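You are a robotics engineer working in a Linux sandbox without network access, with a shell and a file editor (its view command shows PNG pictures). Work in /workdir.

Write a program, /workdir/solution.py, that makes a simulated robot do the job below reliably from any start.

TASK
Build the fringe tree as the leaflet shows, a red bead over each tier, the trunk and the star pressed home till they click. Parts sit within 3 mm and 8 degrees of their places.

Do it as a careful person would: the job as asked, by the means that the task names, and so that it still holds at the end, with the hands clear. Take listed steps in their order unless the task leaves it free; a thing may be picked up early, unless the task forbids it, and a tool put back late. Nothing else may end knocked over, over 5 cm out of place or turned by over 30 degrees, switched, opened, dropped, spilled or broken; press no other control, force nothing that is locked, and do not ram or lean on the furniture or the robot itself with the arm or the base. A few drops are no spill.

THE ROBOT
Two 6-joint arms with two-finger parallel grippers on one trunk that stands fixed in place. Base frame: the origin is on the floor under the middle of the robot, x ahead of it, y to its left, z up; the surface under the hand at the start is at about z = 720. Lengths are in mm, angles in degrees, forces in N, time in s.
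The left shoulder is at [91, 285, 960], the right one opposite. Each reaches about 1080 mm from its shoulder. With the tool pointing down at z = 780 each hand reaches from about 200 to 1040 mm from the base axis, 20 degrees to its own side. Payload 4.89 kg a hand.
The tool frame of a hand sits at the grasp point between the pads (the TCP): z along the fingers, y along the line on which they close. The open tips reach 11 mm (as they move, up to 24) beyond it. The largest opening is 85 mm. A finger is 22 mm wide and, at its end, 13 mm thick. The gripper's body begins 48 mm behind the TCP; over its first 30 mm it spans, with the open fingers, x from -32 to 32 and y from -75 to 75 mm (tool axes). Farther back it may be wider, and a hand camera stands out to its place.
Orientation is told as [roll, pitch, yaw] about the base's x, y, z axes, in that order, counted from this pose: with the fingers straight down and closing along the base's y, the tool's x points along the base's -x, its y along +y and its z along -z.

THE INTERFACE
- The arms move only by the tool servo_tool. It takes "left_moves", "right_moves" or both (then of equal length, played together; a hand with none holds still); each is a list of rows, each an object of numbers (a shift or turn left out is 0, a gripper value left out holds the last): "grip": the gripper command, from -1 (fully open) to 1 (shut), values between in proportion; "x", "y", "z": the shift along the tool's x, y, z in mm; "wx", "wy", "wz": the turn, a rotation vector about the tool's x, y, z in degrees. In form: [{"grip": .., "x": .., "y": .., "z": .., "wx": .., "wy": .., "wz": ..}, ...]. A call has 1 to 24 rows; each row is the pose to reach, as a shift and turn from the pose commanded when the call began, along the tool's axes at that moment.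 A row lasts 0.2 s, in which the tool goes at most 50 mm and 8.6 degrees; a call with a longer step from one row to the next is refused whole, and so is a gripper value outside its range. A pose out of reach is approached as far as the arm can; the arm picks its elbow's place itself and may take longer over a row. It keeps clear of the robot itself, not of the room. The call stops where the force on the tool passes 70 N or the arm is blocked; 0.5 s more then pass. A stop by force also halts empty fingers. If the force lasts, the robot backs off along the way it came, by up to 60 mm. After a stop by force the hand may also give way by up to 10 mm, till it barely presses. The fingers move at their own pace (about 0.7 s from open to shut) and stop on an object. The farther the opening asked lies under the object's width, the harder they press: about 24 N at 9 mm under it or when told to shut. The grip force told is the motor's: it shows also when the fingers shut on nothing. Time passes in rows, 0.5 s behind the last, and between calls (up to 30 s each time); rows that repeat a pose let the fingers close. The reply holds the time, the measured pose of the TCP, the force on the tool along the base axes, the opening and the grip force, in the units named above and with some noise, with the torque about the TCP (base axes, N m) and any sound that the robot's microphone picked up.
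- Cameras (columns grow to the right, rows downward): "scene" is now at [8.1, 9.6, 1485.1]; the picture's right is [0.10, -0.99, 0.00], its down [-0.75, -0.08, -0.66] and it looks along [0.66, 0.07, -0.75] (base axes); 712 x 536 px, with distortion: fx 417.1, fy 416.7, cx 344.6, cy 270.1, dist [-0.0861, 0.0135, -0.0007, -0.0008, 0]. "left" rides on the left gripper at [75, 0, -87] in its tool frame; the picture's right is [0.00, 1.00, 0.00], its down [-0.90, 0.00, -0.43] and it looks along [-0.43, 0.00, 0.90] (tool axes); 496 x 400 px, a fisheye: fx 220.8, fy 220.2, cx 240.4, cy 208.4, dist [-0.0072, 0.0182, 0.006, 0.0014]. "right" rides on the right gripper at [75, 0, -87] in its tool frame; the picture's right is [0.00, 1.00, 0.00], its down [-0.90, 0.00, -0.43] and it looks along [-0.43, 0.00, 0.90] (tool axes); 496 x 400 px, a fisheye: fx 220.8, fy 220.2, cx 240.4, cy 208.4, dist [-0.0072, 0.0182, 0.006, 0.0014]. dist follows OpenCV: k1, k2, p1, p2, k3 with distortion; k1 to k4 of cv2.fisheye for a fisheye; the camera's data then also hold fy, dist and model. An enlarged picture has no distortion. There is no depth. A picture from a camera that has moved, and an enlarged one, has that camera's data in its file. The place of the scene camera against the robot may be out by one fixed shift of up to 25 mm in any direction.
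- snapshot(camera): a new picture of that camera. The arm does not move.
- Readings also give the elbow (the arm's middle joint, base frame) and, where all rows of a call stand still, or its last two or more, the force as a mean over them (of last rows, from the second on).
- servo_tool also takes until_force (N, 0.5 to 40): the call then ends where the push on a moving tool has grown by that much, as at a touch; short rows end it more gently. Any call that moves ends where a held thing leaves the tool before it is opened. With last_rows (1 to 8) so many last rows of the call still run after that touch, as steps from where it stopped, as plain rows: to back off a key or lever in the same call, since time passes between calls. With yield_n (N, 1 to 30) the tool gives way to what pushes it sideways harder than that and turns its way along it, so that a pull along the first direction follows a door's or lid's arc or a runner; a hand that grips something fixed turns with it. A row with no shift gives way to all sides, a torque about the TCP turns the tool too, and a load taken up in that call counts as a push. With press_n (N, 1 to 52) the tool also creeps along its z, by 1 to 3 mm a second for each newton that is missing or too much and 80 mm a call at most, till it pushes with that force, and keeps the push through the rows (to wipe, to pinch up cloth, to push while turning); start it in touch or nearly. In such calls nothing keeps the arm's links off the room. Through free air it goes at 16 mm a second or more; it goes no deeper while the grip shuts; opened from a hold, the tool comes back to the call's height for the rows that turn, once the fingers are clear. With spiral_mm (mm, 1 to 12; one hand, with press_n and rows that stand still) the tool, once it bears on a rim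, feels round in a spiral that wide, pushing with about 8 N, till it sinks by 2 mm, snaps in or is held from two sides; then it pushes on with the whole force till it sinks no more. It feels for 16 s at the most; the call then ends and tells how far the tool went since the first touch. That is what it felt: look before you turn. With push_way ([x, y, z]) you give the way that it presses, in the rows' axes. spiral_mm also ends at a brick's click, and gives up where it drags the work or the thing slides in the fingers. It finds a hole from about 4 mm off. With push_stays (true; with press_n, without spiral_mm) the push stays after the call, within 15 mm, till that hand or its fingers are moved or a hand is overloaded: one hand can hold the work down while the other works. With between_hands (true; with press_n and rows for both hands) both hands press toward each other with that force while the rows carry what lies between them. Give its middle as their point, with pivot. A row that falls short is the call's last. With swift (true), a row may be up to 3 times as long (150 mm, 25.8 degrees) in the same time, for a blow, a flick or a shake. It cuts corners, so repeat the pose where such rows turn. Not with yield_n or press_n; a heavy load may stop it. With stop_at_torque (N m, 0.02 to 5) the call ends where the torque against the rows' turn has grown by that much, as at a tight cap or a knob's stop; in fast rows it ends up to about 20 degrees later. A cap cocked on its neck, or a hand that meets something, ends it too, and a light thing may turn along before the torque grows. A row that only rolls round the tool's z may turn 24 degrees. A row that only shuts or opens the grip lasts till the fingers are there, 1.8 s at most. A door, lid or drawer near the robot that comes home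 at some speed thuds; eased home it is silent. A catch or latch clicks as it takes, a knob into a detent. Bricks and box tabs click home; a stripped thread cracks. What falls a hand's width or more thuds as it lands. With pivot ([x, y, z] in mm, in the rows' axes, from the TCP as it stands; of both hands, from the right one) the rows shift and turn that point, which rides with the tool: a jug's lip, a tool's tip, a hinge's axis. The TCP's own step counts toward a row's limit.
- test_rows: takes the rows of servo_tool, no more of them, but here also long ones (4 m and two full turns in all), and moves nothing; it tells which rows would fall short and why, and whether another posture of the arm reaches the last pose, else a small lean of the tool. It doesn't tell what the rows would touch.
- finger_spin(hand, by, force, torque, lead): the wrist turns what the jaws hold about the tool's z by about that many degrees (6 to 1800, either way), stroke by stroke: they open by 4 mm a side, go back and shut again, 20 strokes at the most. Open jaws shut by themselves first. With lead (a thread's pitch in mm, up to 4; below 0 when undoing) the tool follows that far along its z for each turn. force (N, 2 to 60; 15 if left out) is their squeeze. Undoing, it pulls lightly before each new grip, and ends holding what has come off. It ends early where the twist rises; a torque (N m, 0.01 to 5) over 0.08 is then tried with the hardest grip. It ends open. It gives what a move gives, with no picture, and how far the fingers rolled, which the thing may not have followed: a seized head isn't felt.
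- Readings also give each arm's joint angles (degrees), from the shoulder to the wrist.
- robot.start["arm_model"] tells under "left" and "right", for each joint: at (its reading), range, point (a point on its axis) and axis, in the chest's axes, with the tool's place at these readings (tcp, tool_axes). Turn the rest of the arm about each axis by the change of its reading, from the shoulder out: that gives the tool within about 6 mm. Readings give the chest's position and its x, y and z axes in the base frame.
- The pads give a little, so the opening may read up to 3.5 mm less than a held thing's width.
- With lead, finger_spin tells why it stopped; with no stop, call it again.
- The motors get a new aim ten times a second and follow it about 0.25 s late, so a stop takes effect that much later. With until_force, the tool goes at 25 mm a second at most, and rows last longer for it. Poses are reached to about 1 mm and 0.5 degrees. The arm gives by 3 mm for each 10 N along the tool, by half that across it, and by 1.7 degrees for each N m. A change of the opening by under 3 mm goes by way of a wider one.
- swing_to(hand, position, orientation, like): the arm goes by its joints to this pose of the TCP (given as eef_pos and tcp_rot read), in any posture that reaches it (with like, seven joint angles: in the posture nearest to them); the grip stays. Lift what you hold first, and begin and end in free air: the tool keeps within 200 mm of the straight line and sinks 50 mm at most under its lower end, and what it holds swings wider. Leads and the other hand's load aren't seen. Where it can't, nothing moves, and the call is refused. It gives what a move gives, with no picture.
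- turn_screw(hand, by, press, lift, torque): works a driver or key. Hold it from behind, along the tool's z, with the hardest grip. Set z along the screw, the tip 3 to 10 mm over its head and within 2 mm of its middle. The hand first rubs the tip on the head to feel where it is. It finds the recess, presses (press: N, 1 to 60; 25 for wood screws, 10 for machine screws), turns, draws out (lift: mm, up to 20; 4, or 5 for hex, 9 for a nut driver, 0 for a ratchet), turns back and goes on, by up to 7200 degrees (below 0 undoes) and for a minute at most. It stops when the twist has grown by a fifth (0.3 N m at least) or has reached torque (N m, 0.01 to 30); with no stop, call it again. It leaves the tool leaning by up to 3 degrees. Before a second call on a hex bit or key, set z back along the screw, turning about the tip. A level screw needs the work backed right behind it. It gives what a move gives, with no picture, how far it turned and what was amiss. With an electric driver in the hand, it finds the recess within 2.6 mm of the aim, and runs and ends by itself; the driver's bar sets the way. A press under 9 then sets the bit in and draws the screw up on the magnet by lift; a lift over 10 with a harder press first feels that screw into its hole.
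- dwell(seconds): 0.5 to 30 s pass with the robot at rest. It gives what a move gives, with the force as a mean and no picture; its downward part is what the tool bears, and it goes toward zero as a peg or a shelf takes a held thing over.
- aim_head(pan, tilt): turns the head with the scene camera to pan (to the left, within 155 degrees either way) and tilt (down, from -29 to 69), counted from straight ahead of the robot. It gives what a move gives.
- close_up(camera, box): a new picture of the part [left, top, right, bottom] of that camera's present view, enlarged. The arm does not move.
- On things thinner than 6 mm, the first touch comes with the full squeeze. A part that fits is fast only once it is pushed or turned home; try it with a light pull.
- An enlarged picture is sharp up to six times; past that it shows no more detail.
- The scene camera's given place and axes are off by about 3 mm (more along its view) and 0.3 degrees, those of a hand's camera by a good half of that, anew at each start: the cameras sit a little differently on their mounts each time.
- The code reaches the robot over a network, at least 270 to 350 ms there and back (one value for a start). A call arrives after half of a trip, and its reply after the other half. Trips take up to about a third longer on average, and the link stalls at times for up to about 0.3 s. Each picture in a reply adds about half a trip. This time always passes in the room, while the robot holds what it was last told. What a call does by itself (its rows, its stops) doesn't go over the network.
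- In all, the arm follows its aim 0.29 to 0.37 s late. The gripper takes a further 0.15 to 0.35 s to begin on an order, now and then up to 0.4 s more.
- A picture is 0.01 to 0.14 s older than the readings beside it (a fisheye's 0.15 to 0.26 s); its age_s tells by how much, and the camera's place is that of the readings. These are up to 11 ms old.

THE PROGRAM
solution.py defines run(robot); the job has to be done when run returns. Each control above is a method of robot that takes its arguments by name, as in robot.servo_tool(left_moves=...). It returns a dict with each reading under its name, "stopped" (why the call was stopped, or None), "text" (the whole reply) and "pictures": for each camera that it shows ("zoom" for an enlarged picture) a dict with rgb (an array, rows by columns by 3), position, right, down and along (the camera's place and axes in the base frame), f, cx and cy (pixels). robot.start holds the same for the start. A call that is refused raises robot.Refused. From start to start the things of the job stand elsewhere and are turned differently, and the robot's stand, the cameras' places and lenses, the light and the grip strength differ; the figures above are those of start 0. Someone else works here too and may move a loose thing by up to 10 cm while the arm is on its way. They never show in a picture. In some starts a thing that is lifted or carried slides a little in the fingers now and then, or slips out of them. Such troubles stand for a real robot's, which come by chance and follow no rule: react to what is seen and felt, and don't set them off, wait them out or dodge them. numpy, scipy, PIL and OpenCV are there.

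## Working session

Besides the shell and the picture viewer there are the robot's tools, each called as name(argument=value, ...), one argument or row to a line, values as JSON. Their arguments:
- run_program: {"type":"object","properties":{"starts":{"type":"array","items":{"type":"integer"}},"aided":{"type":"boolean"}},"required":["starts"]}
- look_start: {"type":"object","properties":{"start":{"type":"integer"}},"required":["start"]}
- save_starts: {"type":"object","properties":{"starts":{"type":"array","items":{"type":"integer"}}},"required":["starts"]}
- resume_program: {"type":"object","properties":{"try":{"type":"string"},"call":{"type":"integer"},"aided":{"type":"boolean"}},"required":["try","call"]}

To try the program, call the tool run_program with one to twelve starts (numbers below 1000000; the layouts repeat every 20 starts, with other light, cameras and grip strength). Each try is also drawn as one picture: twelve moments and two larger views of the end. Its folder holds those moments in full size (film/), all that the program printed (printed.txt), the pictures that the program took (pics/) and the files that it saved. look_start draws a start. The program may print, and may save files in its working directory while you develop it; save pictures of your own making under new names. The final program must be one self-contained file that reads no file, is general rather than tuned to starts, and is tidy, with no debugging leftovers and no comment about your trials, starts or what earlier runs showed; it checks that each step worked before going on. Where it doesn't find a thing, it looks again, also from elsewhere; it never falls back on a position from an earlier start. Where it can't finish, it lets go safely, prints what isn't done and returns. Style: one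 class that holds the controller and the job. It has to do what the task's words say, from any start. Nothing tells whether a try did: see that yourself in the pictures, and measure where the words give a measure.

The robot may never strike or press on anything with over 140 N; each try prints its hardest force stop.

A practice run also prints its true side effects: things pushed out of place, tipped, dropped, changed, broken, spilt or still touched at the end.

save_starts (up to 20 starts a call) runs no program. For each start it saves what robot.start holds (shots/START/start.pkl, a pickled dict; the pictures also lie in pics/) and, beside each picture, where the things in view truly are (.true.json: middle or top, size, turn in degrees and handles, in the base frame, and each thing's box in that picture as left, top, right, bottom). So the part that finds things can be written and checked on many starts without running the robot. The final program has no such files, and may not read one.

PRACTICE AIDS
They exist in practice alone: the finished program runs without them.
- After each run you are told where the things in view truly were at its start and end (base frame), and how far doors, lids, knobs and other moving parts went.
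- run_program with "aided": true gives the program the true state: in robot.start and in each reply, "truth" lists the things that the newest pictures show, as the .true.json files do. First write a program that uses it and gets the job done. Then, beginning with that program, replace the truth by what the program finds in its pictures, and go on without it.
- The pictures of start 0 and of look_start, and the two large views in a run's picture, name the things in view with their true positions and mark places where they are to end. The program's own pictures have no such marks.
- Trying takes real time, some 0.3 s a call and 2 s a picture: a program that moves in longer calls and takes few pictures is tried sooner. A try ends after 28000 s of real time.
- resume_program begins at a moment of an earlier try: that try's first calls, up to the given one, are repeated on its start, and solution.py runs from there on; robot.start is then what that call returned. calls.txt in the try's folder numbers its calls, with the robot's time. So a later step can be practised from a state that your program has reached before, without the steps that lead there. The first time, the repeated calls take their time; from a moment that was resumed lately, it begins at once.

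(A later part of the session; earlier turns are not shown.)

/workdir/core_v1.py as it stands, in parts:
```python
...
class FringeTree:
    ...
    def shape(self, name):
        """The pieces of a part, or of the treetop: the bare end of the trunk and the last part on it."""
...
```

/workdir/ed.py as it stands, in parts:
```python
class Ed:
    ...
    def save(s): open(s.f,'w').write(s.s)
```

run_program(
  starts=[123,124,125,126,127,128,129,130,131,132,133,134],
)

```text
start 123: the program ran to its end; ended at 726 s after 333 calls; force stops 0; side effects: none; picture: runs/032_start123/film.png
truly, at the start (base frame, mm): tree stand middle [666.0, -56.0, 743.0], turned -85.0 degrees; largest fringe tier middle [710.0, -232.0, 744.0], turned -92.0 degrees; spacer bead middle [534.0, 290.0, 727.0], turned -116.0 degrees; large fringe tier middle [763.0, 179.0, 742.0], turned 67.0 degrees; spacer bead middle [589.0, 225.0, 727.0], turned 60.0 degrees; medium fringe tier middle [497.0, -151.0, 740.0], turned -164.0 degrees; spacer bead middle [625.0, 371.0, 727.0], turned 70.0 degrees; small fringe tier middle [829.0, -88.0, 738.0], turned 143.0 degrees; spacer bead middle [757.0, 67.0, 727.0], turned 80.0 degrees; smallest fringe tier middle [482.0, -383.0, 736.0], turned 106.0 degrees; spacer bead middle [450.0, -54.0, 727.0], turned 124.0 degrees; tree trunk middle [791.0, -383.0, 832.0], turned -104.0 degrees; wooden star middle [713.0, -364.0, 779.0], turned -104.0 degrees; trunk holder middle [752.0, -374.0, 740.0], turned -104.0 degrees; blue cord arch middle [715.0, 471.0, 770.0], turned 0.0 degrees
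truly, at the end (base frame, mm): tree stand middle [668.0, -55.0, 743.0], turned -85.0 degrees; largest fringe tier middle [668.0, -54.0, 794.0], turned -95.0 degrees; spacer bead middle [668.0, -55.0, 880.0], turned -116.0 degrees; large fringe tier middle [668.0, -55.0, 823.0], turned 47.0 degrees; spacer bead middle [668.0, -55.0, 907.0], turned 60.0 degrees; medium fringe tier middle [668.0, -55.0, 852.0], turned 178.0 degrees; spacer bead middle [667.0, -55.0, 933.0], turned -1.0 degrees; small fringe tier middle [668.0, -55.0, 881.0], turned 152.0 degrees; spacer bead middle [668.0, -55.0, 853.0], turned 79.0 degrees; smallest fringe tier middle [668.0, -55.0, 910.0], turned 105.0 degrees; spacer bead middle [668.0, -54.0, 826.0], turned 127.0 degrees; tree trunk middle [668.0, -55.0, 848.0], turned -104.0 degrees; wooden star middle [668.0, -55.0, 973.0], turned -91.0 degrees; orange cord arch middle [715.0, 559.0, 798.0], turned 0.0 degrees; green cord arch middle [715.0, 515.0, 784.0], turned 0.0 degrees; blue cord arch middle [715.0, 471.0, 770.0], turned 0.0 degrees

start 124: the program ran to its end; ended at 706 s after 328 calls; force stops 0; side effects: none; picture: runs/032_start124/film.png
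truly, at the start (base frame, mm): tree stand middle [525.0, -56.0, 743.0], turned -87.0 degrees; largest fringe tier middle [720.0, -182.0, 744.0], turned -15.0 degrees; spacer bead middle [412.0, 75.0, 727.0], turned -26.0 degrees; large fringe tier middle [622.0, 115.0, 742.0], turned 122.0 degrees; spacer bead middle [685.0, -19.0, 727.0], turned -165.0 degrees; medium fringe tier middle [560.0, -202.0, 740.0], turned 179.0 degrees; spacer bead middle [371.0, -239.0, 727.0], turned 28.0 degrees; small fringe tier middle [627.0, 298.0, 738.0], turned 134.0 degrees; spacer bead middle [467.0, 256.0, 727.0], turned -25.0 degrees; smallest fringe tier middle [365.0, -34.0, 736.0], turned 168.0 degrees; spacer bead middle [357.0, 106.0, 727.0], turned -113.0 degrees; tree trunk middle [642.0, -337.0, 832.0], turned -95.0 degrees; wooden star middle [562.0, -329.0, 779.0], turned -95.0 degrees; trunk holder middle [602.0, -333.0, 740.0], turned -95.0 degrees; tree leaflet middle [831.0, 202.0, 853.0], turned -90.0 degrees
truly, at the end (base frame, mm): tree stand middle [525.0, -56.0, 743.0], turned -87.0 degrees; largest fringe tier middle [524.0, -55.0, 794.0], turned 36.0 degrees; spacer bead middle [525.0, -55.0, 853.0], turned -25.0 degrees; large fringe tier middle [524.0, -56.0, 823.0], turned 93.0 degrees; spacer bead middle [525.0, -56.0, 826.0], turned -163.0 degrees; medium fringe tier middle [525.0, -55.0, 852.0], turned 150.0 degrees; spacer bead middle [525.0, -56.0, 907.0], turned 4.0 degrees; small fringe tier middle [525.0, -55.0, 881.0], turned 133.0 degrees; spacer bead middle [525.0, -55.0, 933.0], turned 50.0 degrees; smallest fringe tier middle [525.0, -55.0, 910.0], turned 168.0 degrees; spacer bead middle [525.0, -55.0, 880.0], turned -92.0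 degrees; tree trunk middle [525.0, -56.0, 848.0], turned -106.0 degrees; wooden star middle [525.0, -56.0, 973.0], turned -90.0 degrees; orange cord arch middle [565.0, 559.0, 798.0], turned 0.0 degrees; green cord arch middle [565.0, 515.0, 784.0], turned 0.0 degrees; blue cord arch middle [565.0, 471.0, 770.0], turned 0.0 degrees

start 125: the program ran to its end; ended at 733 s after 357 calls; force stops 0; side effects: none; picture: runs/032_start125/film.png
truly, at the start (base frame, mm): tree stand middle [563.0, -60.0, 743.0], turned -175.0 degrees; largest fringe tier middle [753.0, -125.0, 744.0], turned 133.0 degrees; spacer bead middle [510.0, 407.0, 727.0], turned 156.0 degrees; large fringe tier middle [690.0, 165.0, 742.0], turned 113.0 degrees; spacer bead middle [582.0, 218.0, 727.0], turned -93.0 degrees; medium fringe tier middle [498.0, -342.0, 740.0], turned 92.0 degrees; spacer bead middle [585.0, 72.0, 727.0], turned -108.0 degrees; small fringe tier middle [742.0, 336.0, 738.0], turned -108.0 degrees; spacer bead middle [671.0, 35.0, 727.0], turned -34.0 degrees; smallest fringe tier middle [626.0, -426.0, 736.0], turned -125.0 degrees; spacer bead middle [593.0, 370.0, 727.0], turned 93.0 degrees; tree trunk middle [709.0, -276.0, 832.0], turned -64.0 degrees; wooden star middle [637.0, -311.0, 779.0], turned -64.0 degrees; trunk holder middle [673.0, -293.0, 740.0], turned -64.0 degrees
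truly, at the end (base frame, mm): tree stand middle [562.0, -60.0, 743.0], turned -175.0 degrees; largest fringe tier middle [562.0, -60.0, 794.0], turned 163.0 degrees; spacer bead middle [562.0, -60.0, 907.0], turned 85.0 degrees; large fringe tier middle [562.0, -60.0, 823.0], turned 113.0 degrees; spacer bead middle [562.0, -60.0, 880.0], turned -93.0 degrees; medium fringe tier middle [562.0, -60.0, 852.0], turned 93.0 degrees; spacer bead middle [562.0, -60.0, 826.0], turned -126.0 degrees; small fringe tier middle [562.0, -60.0, 881.0], turned -123.0 degrees; spacer bead middle [562.0, -60.0, 853.0], turned -35.0 degrees; smallest fringe tier middle [563.0, -60.0, 910.0], turned -125.0 degrees; spacer bead middle [562.0, -60.0, 933.0], turned 26.0 degrees; tree trunk middle [562.0, -60.0, 848.0], turned -105.0 degrees; wooden star middle [562.0, -60.0, 973.0], turned -89.0 degrees; orange cord arch middle [665.0, 609.0, 798.0], turned 0.0 degrees; green cord arch middle [665.0, 565.0, 784.0], turned 0.0 degrees; blue cord arch middle [665.0, 521.0, 770.0], turned 0.0 degrees
the small tier slipped out of the fingers

start 126: the program ran to its end; ended at 738 s after 334 calls; force stops 0; side effects: none; picture: runs/032_start126/film.png
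truly, at the start (base frame, mm): tree stand middle [528.0, 10.0, 743.0], turned -81.0 degrees; largest fringe tier middle [721.0, -14.0, 744.0], turned 95.0 degrees; spacer bead middle [487.0, 277.0, 727.0], turned -89.0 degrees; large fringe tier middle [626.0, 214.0, 742.0], turned 137.0 degrees; spacer bead middle [437.0, 292.0, 727.0], turned -179.0 degrees; medium fringe tier middle [480.0, -153.0, 740.0], turned 70.0 degrees; spacer bead middle [464.0, 127.0, 727.0], turned -120.0 degrees; small fringe tier middle [547.0, 397.0, 738.0], turned -134.0 degrees; spacer bead middle [420.0, 413.0, 727.0], turned -72.0 degrees; smallest fringe tier middle [674.0, -138.0, 736.0], turned 90.0 degrees; spacer bead middle [344.0, 62.0, 727.0], turned -53.0 degrees; tree trunk middle [718.0, -288.0, 832.0], turned -124.0 degrees; wooden star middle [652.0, -243.0, 779.0], turned -124.0 degrees; tree leaflet middle [829.0, 310.0, 853.0], turned -90.0 degrees; trunk holder middle [685.0, -266.0, 740.0], turned -124.0 degrees; blue cord arch middle [565.0, 571.0, 770.0], turned 0.0 degrees
truly, at the end (base frame, mm): tree stand middle [528.0, 11.0, 743.0], turned -81.0 degrees; largest fringe tier middle [529.0, 11.0, 794.0], turned 115.0 degrees; spacer bead middle [528.0, 11.0, 880.0], turned -147.0 degrees; large fringe tier middle [529.0, 11.0, 823.0], turned 96.0 degrees; spacer bead middle [529.0, 11.0, 907.0], turned -126.0 degrees; medium fringe tier middle [528.0, 11.0, 852.0], turned 68.0 degrees; spacer bead middle [529.0, 11.0, 826.0], turned -119.0 degrees; small fringe tier middle [529.0, 11.0, 881.0], turned -173.0 degrees; spacer bead middle [528.0, 11.0, 933.0], turned -132.0 degrees; smallest fringe tier middle [528.0, 11.0, 910.0], turned 137.0 degrees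; spacer bead middle [529.0, 11.0, 853.0], turned -52.0 degrees; tree trunk middle [528.0, 11.0, 848.0], turned -110.0 degrees; wooden star middle [528.0, 11.0, 973.0], turned -90.0 degrees; orange cord arch middle [565.0, 659.0, 798.0], turned 0.0 degrees; green cord arch middle [565.0, 615.0, 784.0], turned 0.0 degrees; blue cord arch middle [565.0, 571.0, 770.0], turned 0.0 degrees

start 127: the program ran to its end; ended at 654 s after 307 calls; force stops 0; side effects: none; picture: runs/032_start127/film.png
truly, at the start (base frame, mm): tree stand middle [604.0, -30.0, 743.0], turned 173.0 degrees; largest fringe tier middle [850.0, -139.0, 744.0], turned 100.0 degrees; spacer bead middle [702.0, 313.0, 727.0], turned 93.0 degrees; large fringe tier middle [643.0, 185.0, 742.0], turned 160.0 degrees; spacer bead middle [753.0, 271.0, 727.0], turned 4.0 degrees; medium fringe tier middle [570.0, -190.0, 740.0], turned -31.0 degrees; spacer bead middle [465.0, -10.0, 727.0], turned 138.0 degrees; small fringe tier middle [698.0, 402.0, 738.0], turned 107.0 degrees; spacer bead middle [481.0, 114.0, 727.0], turned 10.0 degrees; smallest fringe tier middle [505.0, -323.0, 736.0], turned 32.0 degrees; spacer bead middle [522.0, 163.0, 727.0], turned 146.0 degrees; tree trunk middle [763.0, -342.0, 832.0], turned -102.0 degrees; wooden star middle [685.0, -325.0, 779.0], turned -102.0 degrees; trunk holder middle [724.0, -334.0, 740.0], turned -102.0 degrees; tree leaflet middle [932.0, 265.0, 853.0], turned -90.0 degrees; blue cord arch middle [665.0, 521.0, 770.0], turned 0.0 degrees
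truly, at the end (base frame, mm): tree stand middle [604.0, -30.0, 743.0], turned 173.0 degrees; largest fringe tier middle [604.0, -29.0, 794.0], turned 100.0 degrees; spacer bead middle [604.0, -29.0, 907.0], turned 66.0 degrees; large fringe tier middle [604.0, -30.0, 823.0], turned 160.0 degrees; spacer bead middle [603.0, -29.0, 933.0], turned -27.0 degrees; medium fringe tier middle [604.0, -29.0, 852.0], turned -31.0 degrees; spacer bead middle [603.0, -29.0, 826.0], turned 132.0 degrees; small fringe tier middle [604.0, -30.0, 881.0], turned 77.0 degrees; spacer bead middle [604.0, -30.0, 880.0], turned 29.0 degrees; smallest fringe tier middle [604.0, -29.0, 910.0], turned 33.0 degrees; spacer bead middle [603.0, -30.0, 853.0], turned 147.0 degrees; tree trunk middle [604.0, -30.0, 848.0], turned -92.0 degrees; wooden star middle [604.0, -30.0, 973.0], turned -90.0 degrees; orange cord arch middle [665.0, 609.0, 798.0], turned 0.0 degrees; green cord arch middle [665.0, 565.0, 784.0], turned 0.0 degrees; blue cord arch middle [665.0, 521.0, 770.0], turned 0.0 degrees

start 128: the program ran to its end; ended at 814 s after 367 calls; force stops 0; side effects: none; picture: runs/032_start128/film.png
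truly, at the start (base frame, mm): tree stand middle [597.0, 73.0, 743.0], turned -83.0 degrees; largest fringe tier middle [863.0, -69.0, 744.0], turned -99.0 degrees; spacer bead middle [596.0, -169.0, 727.0], turned 12.0 degrees; large fringe tier middle [610.0, 234.0, 742.0], turned -12.0 degrees; spacer bead middle [709.0, 199.0, 727.0], turned 17.0 degrees; medium fringe tier middle [583.0, -84.0, 740.0], turned 2.0 degrees; spacer bead middle [476.0, 71.0, 727.0], turned -129.0 degrees; small fringe tier middle [712.0, 398.0, 738.0], turned -71.0 degrees; spacer bead middle [495.0, 19.0, 727.0], turned 133.0 degrees; smallest fringe tier middle [800.0, -372.0, 736.0], turned 33.0 degrees; spacer bead middle [444.0, 254.0, 727.0], turned 90.0 degrees; tree trunk middle [680.0, -262.0, 832.0], turned -108.0 degrees; wooden star middle [604.0, -238.0, 779.0], turned -108.0 degrees; trunk holder middle [642.0, -250.0, 740.0], turned -108.0 degrees; tree leaflet middle [916.0, 257.0, 853.0], turned -86.0 degrees; blue cord arch middle [665.0, 571.0, 770.0], turned 0.0 degrees
truly, at the end (base frame, mm): tree stand middle [597.0, 74.0, 743.0], turned -83.0 degrees; largest fringe tier middle [597.0, 74.0, 794.0], turned -95.0 degrees; spacer bead middle [597.0, 74.0, 933.0], turned 19.0 degrees; large fringe tier middle [597.0, 74.0, 823.0], turned -12.0 degrees; medium fringe tier middle [597.0, 74.0, 852.0], turned 4.0 degrees; small fringe tier middle [597.0, 74.0, 881.0], turned 88.0 degrees; spacer bead middle [597.0, 74.0, 880.0], turned 149.0 degrees; smallest fringe tier middle [597.0, 74.0, 910.0], turned 34.0 degrees; spacer bead middle [597.0, 74.0, 907.0], turned 128.0 degrees; tree trunk middle [597.0, 74.0, 848.0], turned -88.0 degrees; wooden star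 middle [597.0, 74.0, 973.0], turned -90.0 degrees; orange cord arch middle [665.0, 659.0, 798.0], turned 0.0 degrees; green cord arch middle [665.0, 615.0, 784.0], turned 0.0 degrees; blue cord arch middle [665.0, 571.0, 770.0], turned 0.0 degrees
the small tier slipped out of the fingers

start 129: the program ran to its end; ended at 708 s after 335 calls; force stops 0; side effects: none; picture: runs/032_start129/film.png
truly, at the start (base frame, mm): tree stand middle [525.0, 100.0, 743.0], turned -90.0 degrees; largest fringe tier middle [713.0, 13.0, 744.0], turned -81.0 degrees; spacer bead middle [339.0, 302.0, 727.0], turned -52.0 degrees; large fringe tier middle [621.0, 256.0, 742.0], turned 111.0 degrees; spacer bead middle [306.0, 201.0, 727.0], turned -38.0 degrees; medium fringe tier middle [454.0, -51.0, 740.0], turned 146.0 degrees; spacer bead middle [370.0, 106.0, 727.0], turned -124.0 degrees; small fringe tier middle [380.0, 437.0, 738.0], turned -140.0 degrees; spacer bead middle [434.0, 302.0, 727.0], turned -165.0 degrees; smallest fringe tier middle [283.0, -131.0, 736.0], turned 123.0 degrees; spacer bead middle [467.0, 216.0, 727.0], turned -163.0 degrees; tree trunk middle [589.0, -222.0, 832.0], turned -116.0 degrees; wooden star middle [517.0, -187.0, 779.0], turned -116.0 degrees; trunk holder middle [553.0, -205.0, 740.0], turned -116.0 degrees; tree leaflet middle [829.0, 360.0, 853.0], turned -90.0 degrees; blue cord arch middle [565.0, 621.0, 770.0], turned 0.0 degrees
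truly, at the end (base frame, mm): tree stand middle [525.0, 100.0, 743.0], turned -90.0 degrees; largest fringe tier middle [525.0, 100.0, 794.0], turned -81.0 degrees; spacer bead middle [525.0, 101.0, 933.0], turned -41.0 degrees; large fringe tier middle [525.0, 100.0, 823.0], turned 60.0 degrees; spacer bead middle [525.0, 101.0, 907.0], turned -26.0 degrees; medium fringe tier middle [525.0, 100.0, 852.0], turned 146.0 degrees; spacer bead middle [525.0, 100.0, 853.0], turned -133.0 degrees; small fringe tier middle [525.0, 100.0, 881.0], turned -100.0 degrees; spacer bead middle [525.0, 100.0, 880.0], turned -82.0 degrees; smallest fringe tier middle [525.0, 100.0, 910.0], turned 122.0 degrees; spacer bead middle [525.0, 100.0, 826.0], turned -160.0 degrees; tree trunk middle [525.0, 100.0, 848.0], turned -96.0 degrees; wooden star middle [525.0, 100.0, 973.0], turned -91.0 degrees; orange cord arch middle [565.0, 709.0, 798.0], turned 0.0 degrees; green cord arch middle [565.0, 665.0, 784.0], turned 0.0 degrees; blue cord arch middle [565.0, 621.0, 770.0], turned 0.0 degrees
the bead did not reach its seat

start 130: the program ran to its end; ended at 717 s after 337 calls; force stops 0; side effects: none; picture: runs/032_start130/film.png
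truly, at the start (base frame, mm): tree stand middle [356.0, 246.0, 743.0], turned -108.0 degrees; largest fringe tier middle [791.0, -4.0, 744.0], turned 155.0 degrees; spacer bead middle [505.0, 91.0, 727.0], turned -90.0 degrees; large fringe tier middle [679.0, 172.0, 742.0], turned 8.0 degrees; spacer bead middle [547.0, 117.0, 727.0], turned 10.0 degrees; medium fringe tier middle [509.0, -53.0, 740.0], turned 47.0 degrees; spacer bead middle [637.0, -8.0, 727.0], turned -165.0 degrees; small fringe tier middle [580.0, 446.0, 738.0], turned 78.0 degrees; spacer bead middle [555.0, 296.0, 727.0], turned 46.0 degrees; smallest fringe tier middle [697.0, -148.0, 736.0], turned 180.0 degrees; spacer bead middle [528.0, 249.0, 727.0], turned 92.0 degrees; tree trunk middle [615.0, -295.0, 832.0], turned -121.0 degrees; wooden star middle [546.0, -254.0, 779.0], turned -121.0 degrees; trunk holder middle [581.0, -274.0, 740.0], turned -121.0 degrees; tree leaflet middle [865.0, 324.0, 853.0], turned -89.0 degrees
truly, at the end (base frame, mm): tree stand middle [356.0, 246.0, 743.0], turned -108.0 degrees; largest fringe tier middle [356.0, 246.0, 794.0], turned 154.0 degrees; spacer bead middle [356.0, 245.0, 880.0], turned -75.0 degrees; large fringe tier middle [356.0, 246.0, 823.0], turned 27.0 degrees; spacer bead middle [356.0, 245.0, 907.0], turned 30.0 degrees; medium fringe tier middle [355.0, 246.0, 852.0], turned 48.0 degrees; spacer bead middle [356.0, 245.0, 933.0], turned -159.0 degrees; small fringe tier middle [356.0, 246.0, 881.0], turned 78.0 degrees; spacer bead middle [356.0, 246.0, 853.0], turned 4.0 degrees; smallest fringe tier middle [356.0, 246.0, 910.0], turned -179.0 degrees; spacer bead middle [356.0, 246.0, 826.0], turned 87.0 degrees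; tree trunk middle [356.0, 246.0, 848.0], turned -70.0 degrees; wooden star middle [356.0, 246.0, 973.0], turned -90.0 degrees; orange cord arch middle [615.0, 659.0, 798.0], turned 0.0 degrees; green cord arch middle [615.0, 615.0, 784.0], turned 0.0 degrees; blue cord arch middle [615.0, 571.0, 770.0], turned 0.0 degrees

start 131: the program ran to its end; ended at 690 s after 326 calls; force stops 0; side effects: none; picture: runs/032_start131/film.png
truly, at the start (base frame, mm): tree stand middle [564.0, 130.0, 743.0], turned 176.0 degrees; largest fringe tier middle [808.0, -100.0, 744.0], turned -56.0 degrees; spacer bead middle [748.0, 55.0, 727.0], turned 148.0 degrees; large fringe tier middle [735.0, 218.0, 742.0], turned 117.0 degrees; spacer bead middle [770.0, 375.0, 727.0], turned -106.0 degrees; medium fringe tier middle [509.0, -162.0, 740.0], turned -146.0 degrees; spacer bead middle [553.0, 273.0, 727.0], turned 170.0 degrees; small fringe tier middle [645.0, 388.0, 738.0], turned -9.0 degrees; spacer bead middle [370.0, 210.0, 727.0], turned -19.0 degrees; smallest fringe tier middle [582.0, -316.0, 736.0], turned -66.0 degrees; spacer bead middle [631.0, 3.0, 727.0], turned 22.0 degrees; tree trunk middle [810.0, -265.0, 832.0], turned -66.0 degrees; wooden star middle [737.0, -298.0, 779.0], turned -66.0 degrees; blue cord arch middle [665.0, 571.0, 770.0], turned 0.0 degrees; tree leaflet middle [929.0, 310.0, 853.0], turned -90.0 degrees; green cord arch middle [665.0, 615.0, 784.0], turned 0.0 degrees
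truly, at the end (base frame, mm): tree stand middle [564.0, 130.0, 743.0], turned 176.0 degrees; largest fringe tier middle [564.0, 131.0, 794.0], turned -56.0 degrees; spacer bead middle [564.0, 130.0, 880.0], turned 161.0 degrees; large fringe tier middle [564.0, 130.0, 823.0], turned 88.0 degrees; spacer bead middle [564.0, 131.0, 933.0], turned -157.0 degrees; medium fringe tier middle [564.0, 130.0, 852.0], turned -144.0 degrees; spacer bead middle [564.0, 130.0, 853.0], turned -180.0 degrees; small fringe tier middle [564.0, 131.0, 881.0], turned -28.0 degrees; spacer bead middle [564.0, 131.0, 907.0], turned -26.0 degrees; smallest fringe tier middle [564.0, 130.0, 910.0], turned -67.0 degrees; spacer bead middle [564.0, 130.0, 826.0], turned 13.0 degrees; tree trunk middle [564.0, 130.0, 848.0], turned 3.0 degrees; wooden star middle [564.0, 130.0, 973.0], turned -90.0 degrees; orange cord arch middle [665.0, 659.0, 798.0], turned 0.0 degrees; green cord arch middle [665.0, 615.0, 784.0], turned 0.0 degrees; blue cord arch middle [665.0, 571.0, 770.0], turned 0.0 degrees

start 132: the program ran to its end; ended at 733 s after 345 calls; force stops 0; side effects: none; picture: runs/032_start132/film.png
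truly, at the start (base frame, mm): tree stand middle [598.0, 110.0, 743.0], turned 6.0 degrees; largest fringe tier middle [581.0, -105.0, 744.0], turned -90.0 degrees; spacer bead middle [733.0, 150.0, 727.0], turned -40.0 degrees; large fringe tier middle [376.0, 375.0, 742.0], turned -33.0 degrees; spacer bead middle [457.0, 129.0, 727.0], turned -43.0 degrees; medium fringe tier middle [303.0, -125.0, 740.0], turned -116.0 degrees; spacer bead middle [449.0, -56.0, 727.0], turned -98.0 degrees; small fringe tier middle [631.0, 353.0, 738.0], turned -118.0 degrees; spacer bead middle [521.0, 336.0, 727.0], turned 67.0 degrees; smallest fringe tier middle [891.0, -134.0, 736.0], turned -45.0 degrees; spacer bead middle [478.0, 180.0, 727.0], turned -99.0 degrees; tree trunk middle [631.0, -243.0, 832.0], turned -81.0 degrees; wooden star middle [552.0, -255.0, 779.0], turned -81.0 degrees; trunk holder middle [591.0, -249.0, 740.0], turned -81.0 degrees
truly, at the end (base frame, mm): tree stand middle [598.0, 110.0, 743.0], turned 6.0 degrees; largest fringe tier middle [599.0, 110.0, 794.0], turned -80.0 degrees; spacer bead middle [599.0, 110.0, 880.0], turned -159.0 degrees; large fringe tier middle [599.0, 109.0, 823.0], turned -33.0 degrees; spacer bead middle [598.0, 110.0, 853.0], turned -47.0 degrees; medium fringe tier middle [598.0, 110.0, 852.0], turned -116.0 degrees; spacer bead middle [599.0, 109.0, 907.0], turned -99.0 degrees; small fringe tier middle [598.0, 109.0, 881.0], turned -148.0 degrees; spacer bead middle [598.0, 110.0, 933.0], turned 67.0 degrees; smallest fringe tier middle [598.0, 110.0, 910.0], turned -46.0 degrees; spacer bead middle [599.0, 109.0, 826.0], turned -101.0 degrees; tree trunk middle [598.0, 110.0, 848.0], turned -81.0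 degrees; wooden star middle [598.0, 110.0, 973.0], turned -90.0 degrees; orange cord arch middle [615.0, 709.0, 798.0], turned 0.0 degrees; green cord arch middle [615.0, 665.0, 784.0], turned 0.0 degrees; blue cord arch middle [615.0, 621.0, 770.0], turned 0.0 degrees
the bead is not where it was

start 133: the program ran to its end; ended at 727 s after 333 calls; force stops 0; side effects: none; picture: runs/032_start133/film.png
truly, at the start (base frame, mm): tree stand middle [667.0, 61.0, 743.0], turned -109.0 degrees; largest fringe tier middle [856.0, -10.0, 744.0], turned 4.0 degrees; spacer bead middle [431.0, 175.0, 727.0], turned -5.0 degrees; large fringe tier middle [710.0, 247.0, 742.0], turned 123.0 degrees; spacer bead middle [511.0, 27.0, 727.0], turned -26.0 degrees; medium fringe tier middle [557.0, -113.0, 740.0], turned 12.0 degrees; spacer bead middle [554.0, 211.0, 727.0], turned 75.0 degrees; small fringe tier middle [682.0, 437.0, 738.0], turned 168.0 degrees; spacer bead middle [473.0, 326.0, 727.0], turned -68.0 degrees; smallest fringe tier middle [678.0, -123.0, 736.0], turned 60.0 degrees; spacer bead middle [762.0, 458.0, 727.0], turned -153.0 degrees; tree trunk middle [758.0, -243.0, 832.0], turned -91.0 degrees; wooden star middle [678.0, -241.0, 779.0], turned -91.0 degrees; trunk holder middle [718.0, -242.0, 740.0], turned -91.0 degrees; blue cord arch middle [665.0, 621.0, 770.0], turned 0.0 degrees; tree leaflet middle [929.0, 360.0, 853.0], turned -90.0 degrees
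truly, at the end (base frame, mm): tree stand middle [666.0, 61.0, 743.0], turned -109.0 degrees; largest fringe tier middle [666.0, 61.0, 794.0], turned 4.0 degrees; spacer bead middle [666.0, 61.0, 907.0], turned -7.0 degrees; large fringe tier middle [666.0, 61.0, 823.0], turned 124.0 degrees; spacer bead middle [666.0, 61.0, 826.0], turned -32.0 degrees; medium fringe tier middle [666.0, 61.0, 852.0], turned -38.0 degrees; spacer bead middle [666.0, 62.0, 853.0], turned 79.0 degrees; small fringe tier middle [666.0, 61.0, 881.0], turned 138.0 degrees; spacer bead middle [666.0, 61.0, 880.0], turned -68.0 degrees; smallest fringe tier middle [667.0, 60.0, 910.0], turned 59.0 degrees; spacer bead middle [666.0, 60.0, 933.0], turned -162.0 degrees; tree trunk middle [666.0, 61.0, 848.0], turned -82.0 degrees; wooden star middle [666.0, 61.0, 973.0], turned -90.0 degrees; orange cord arch middle [665.0, 709.0, 798.0], turned 0.0 degrees; green cord arch middle [665.0, 665.0, 784.0], turned 0.0 degrees; blue cord arch middle [665.0, 621.0, 770.0], turned 0.0 degrees

start 134: the program ran to its end; ended at 729 s after 345 calls; force stops 0; side effects: none; picture: runs/032_start134/film.png
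truly, at the start (base frame, mm): tree stand middle [458.0, 91.0, 743.0], turned 126.0 degrees; largest fringe tier middle [676.0, -177.0, 744.0], turned 124.0 degrees; spacer bead middle [410.0, -127.0, 727.0], turned 158.0 degrees; large fringe tier middle [690.0, 170.0, 742.0], turned 127.0 degrees; spacer bead middle [509.0, -34.0, 727.0], turned 169.0 degrees; medium fringe tier middle [628.0, 6.0, 740.0], turned 152.0 degrees; spacer bead middle [527.0, 312.0, 727.0], turned 107.0 degrees; small fringe tier middle [609.0, 343.0, 738.0], turned -169.0 degrees; spacer bead middle [457.0, 239.0, 727.0], turned -160.0 degrees; smallest fringe tier middle [447.0, -388.0, 736.0], turned 165.0 degrees; spacer bead middle [458.0, 310.0, 727.0], turned -7.0 degrees; tree trunk middle [739.0, -356.0, 832.0], turned -104.0 degrees; wooden star middle [661.0, -337.0, 779.0], turned -104.0 degrees; tree leaflet middle [881.0, 263.0, 853.0], turned -91.0 degrees; trunk holder middle [700.0, -347.0, 740.0], turned -104.0 degrees; blue cord arch middle [615.0, 521.0, 770.0], turned 0.0 degrees
truly, at the end (base frame, mm): tree stand middle [458.0, 92.0, 743.0], turned 126.0 degrees; largest fringe tier middle [458.0, 92.0, 794.0], turned 135.0 degrees; spacer bead middle [458.0, 91.0, 880.0], turned 77.0 degrees; large fringe tier middle [458.0, 92.0, 823.0], turned 68.0 degrees; spacer bead middle [458.0, 92.0, 826.0], turned 170.0 degrees; medium fringe tier middle [458.0, 91.0, 852.0], turned 164.0 degrees; spacer bead middle [458.0, 91.0, 933.0], turned 87.0 degrees; small fringe tier middle [458.0, 92.0, 881.0], turned 111.0 degrees; spacer bead middle [458.0, 92.0, 853.0], turned -158.0 degrees; smallest fringe tier middle [458.0, 91.0, 910.0], turned 165.0 degrees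; spacer bead middle [458.0, 92.0, 907.0], turned -21.0 degrees; tree trunk middle [458.0, 92.0, 848.0], turned -83.0 degrees; wooden star middle [458.0, 92.0, 973.0], turned -89.0 degrees; orange cord arch middle [615.0, 609.0, 798.0], turned 0.0 degrees; green cord arch middle [615.0, 565.0, 784.0], turned 0.0 degrees; blue cord arch middle [615.0, 521.0, 770.0], turned 0.0 degrees
```

```bash
cd /workdir && cat > ends.py <<'EOF'
import glob,sys,numpy as np,cv2
from PIL import Image
ims=[]
for d in sorted(glob.glob(sys.argv[1])):
    im=np.array(Image.open(sorted(glob.glob(d+'/film/*.png'))[-1]).convert('RGB')); h,w=im.shape[:2]
    im=cv2.resize(im[int(h*.2):int(h*.72),int(w*.08):int(w*.75)],(400,234),interpolation=cv2.INTER_AREA)
    im=(255*(im/255)**.7).astype('u1'); cv2.putText(im,d.split('start')[1],(4,16),0,.55,(255,0,255),2); ims.append(im)
ims+=[ims[0]*0]*(-len(ims)%4)
Image.fromarray(np.vstack([np.hstack(ims[i:i+4]) for i in range(0,len(ims),4)])).save('m1.png')
EOF
python ends.py 'runs/032*'; head -5 runs/032_start129/calls.txt; awk '{print $1,$2,$3,$4,$5,$6,$7,$8}' runs/032_start129/calls.txt | sed -n 100,104p
```

```text
1 4.6 s servo_tool
2 9.6 s servo_tool
3 11.1 s aim_head
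4 11.5 s snapshot
5 12.3 s close_up
100 211.1 s close_up    
101 213.5 s servo_tool    
102 213.8 s close_up    
103 216.6 s servo_tool    
104 218.0 s servo_tool    
```

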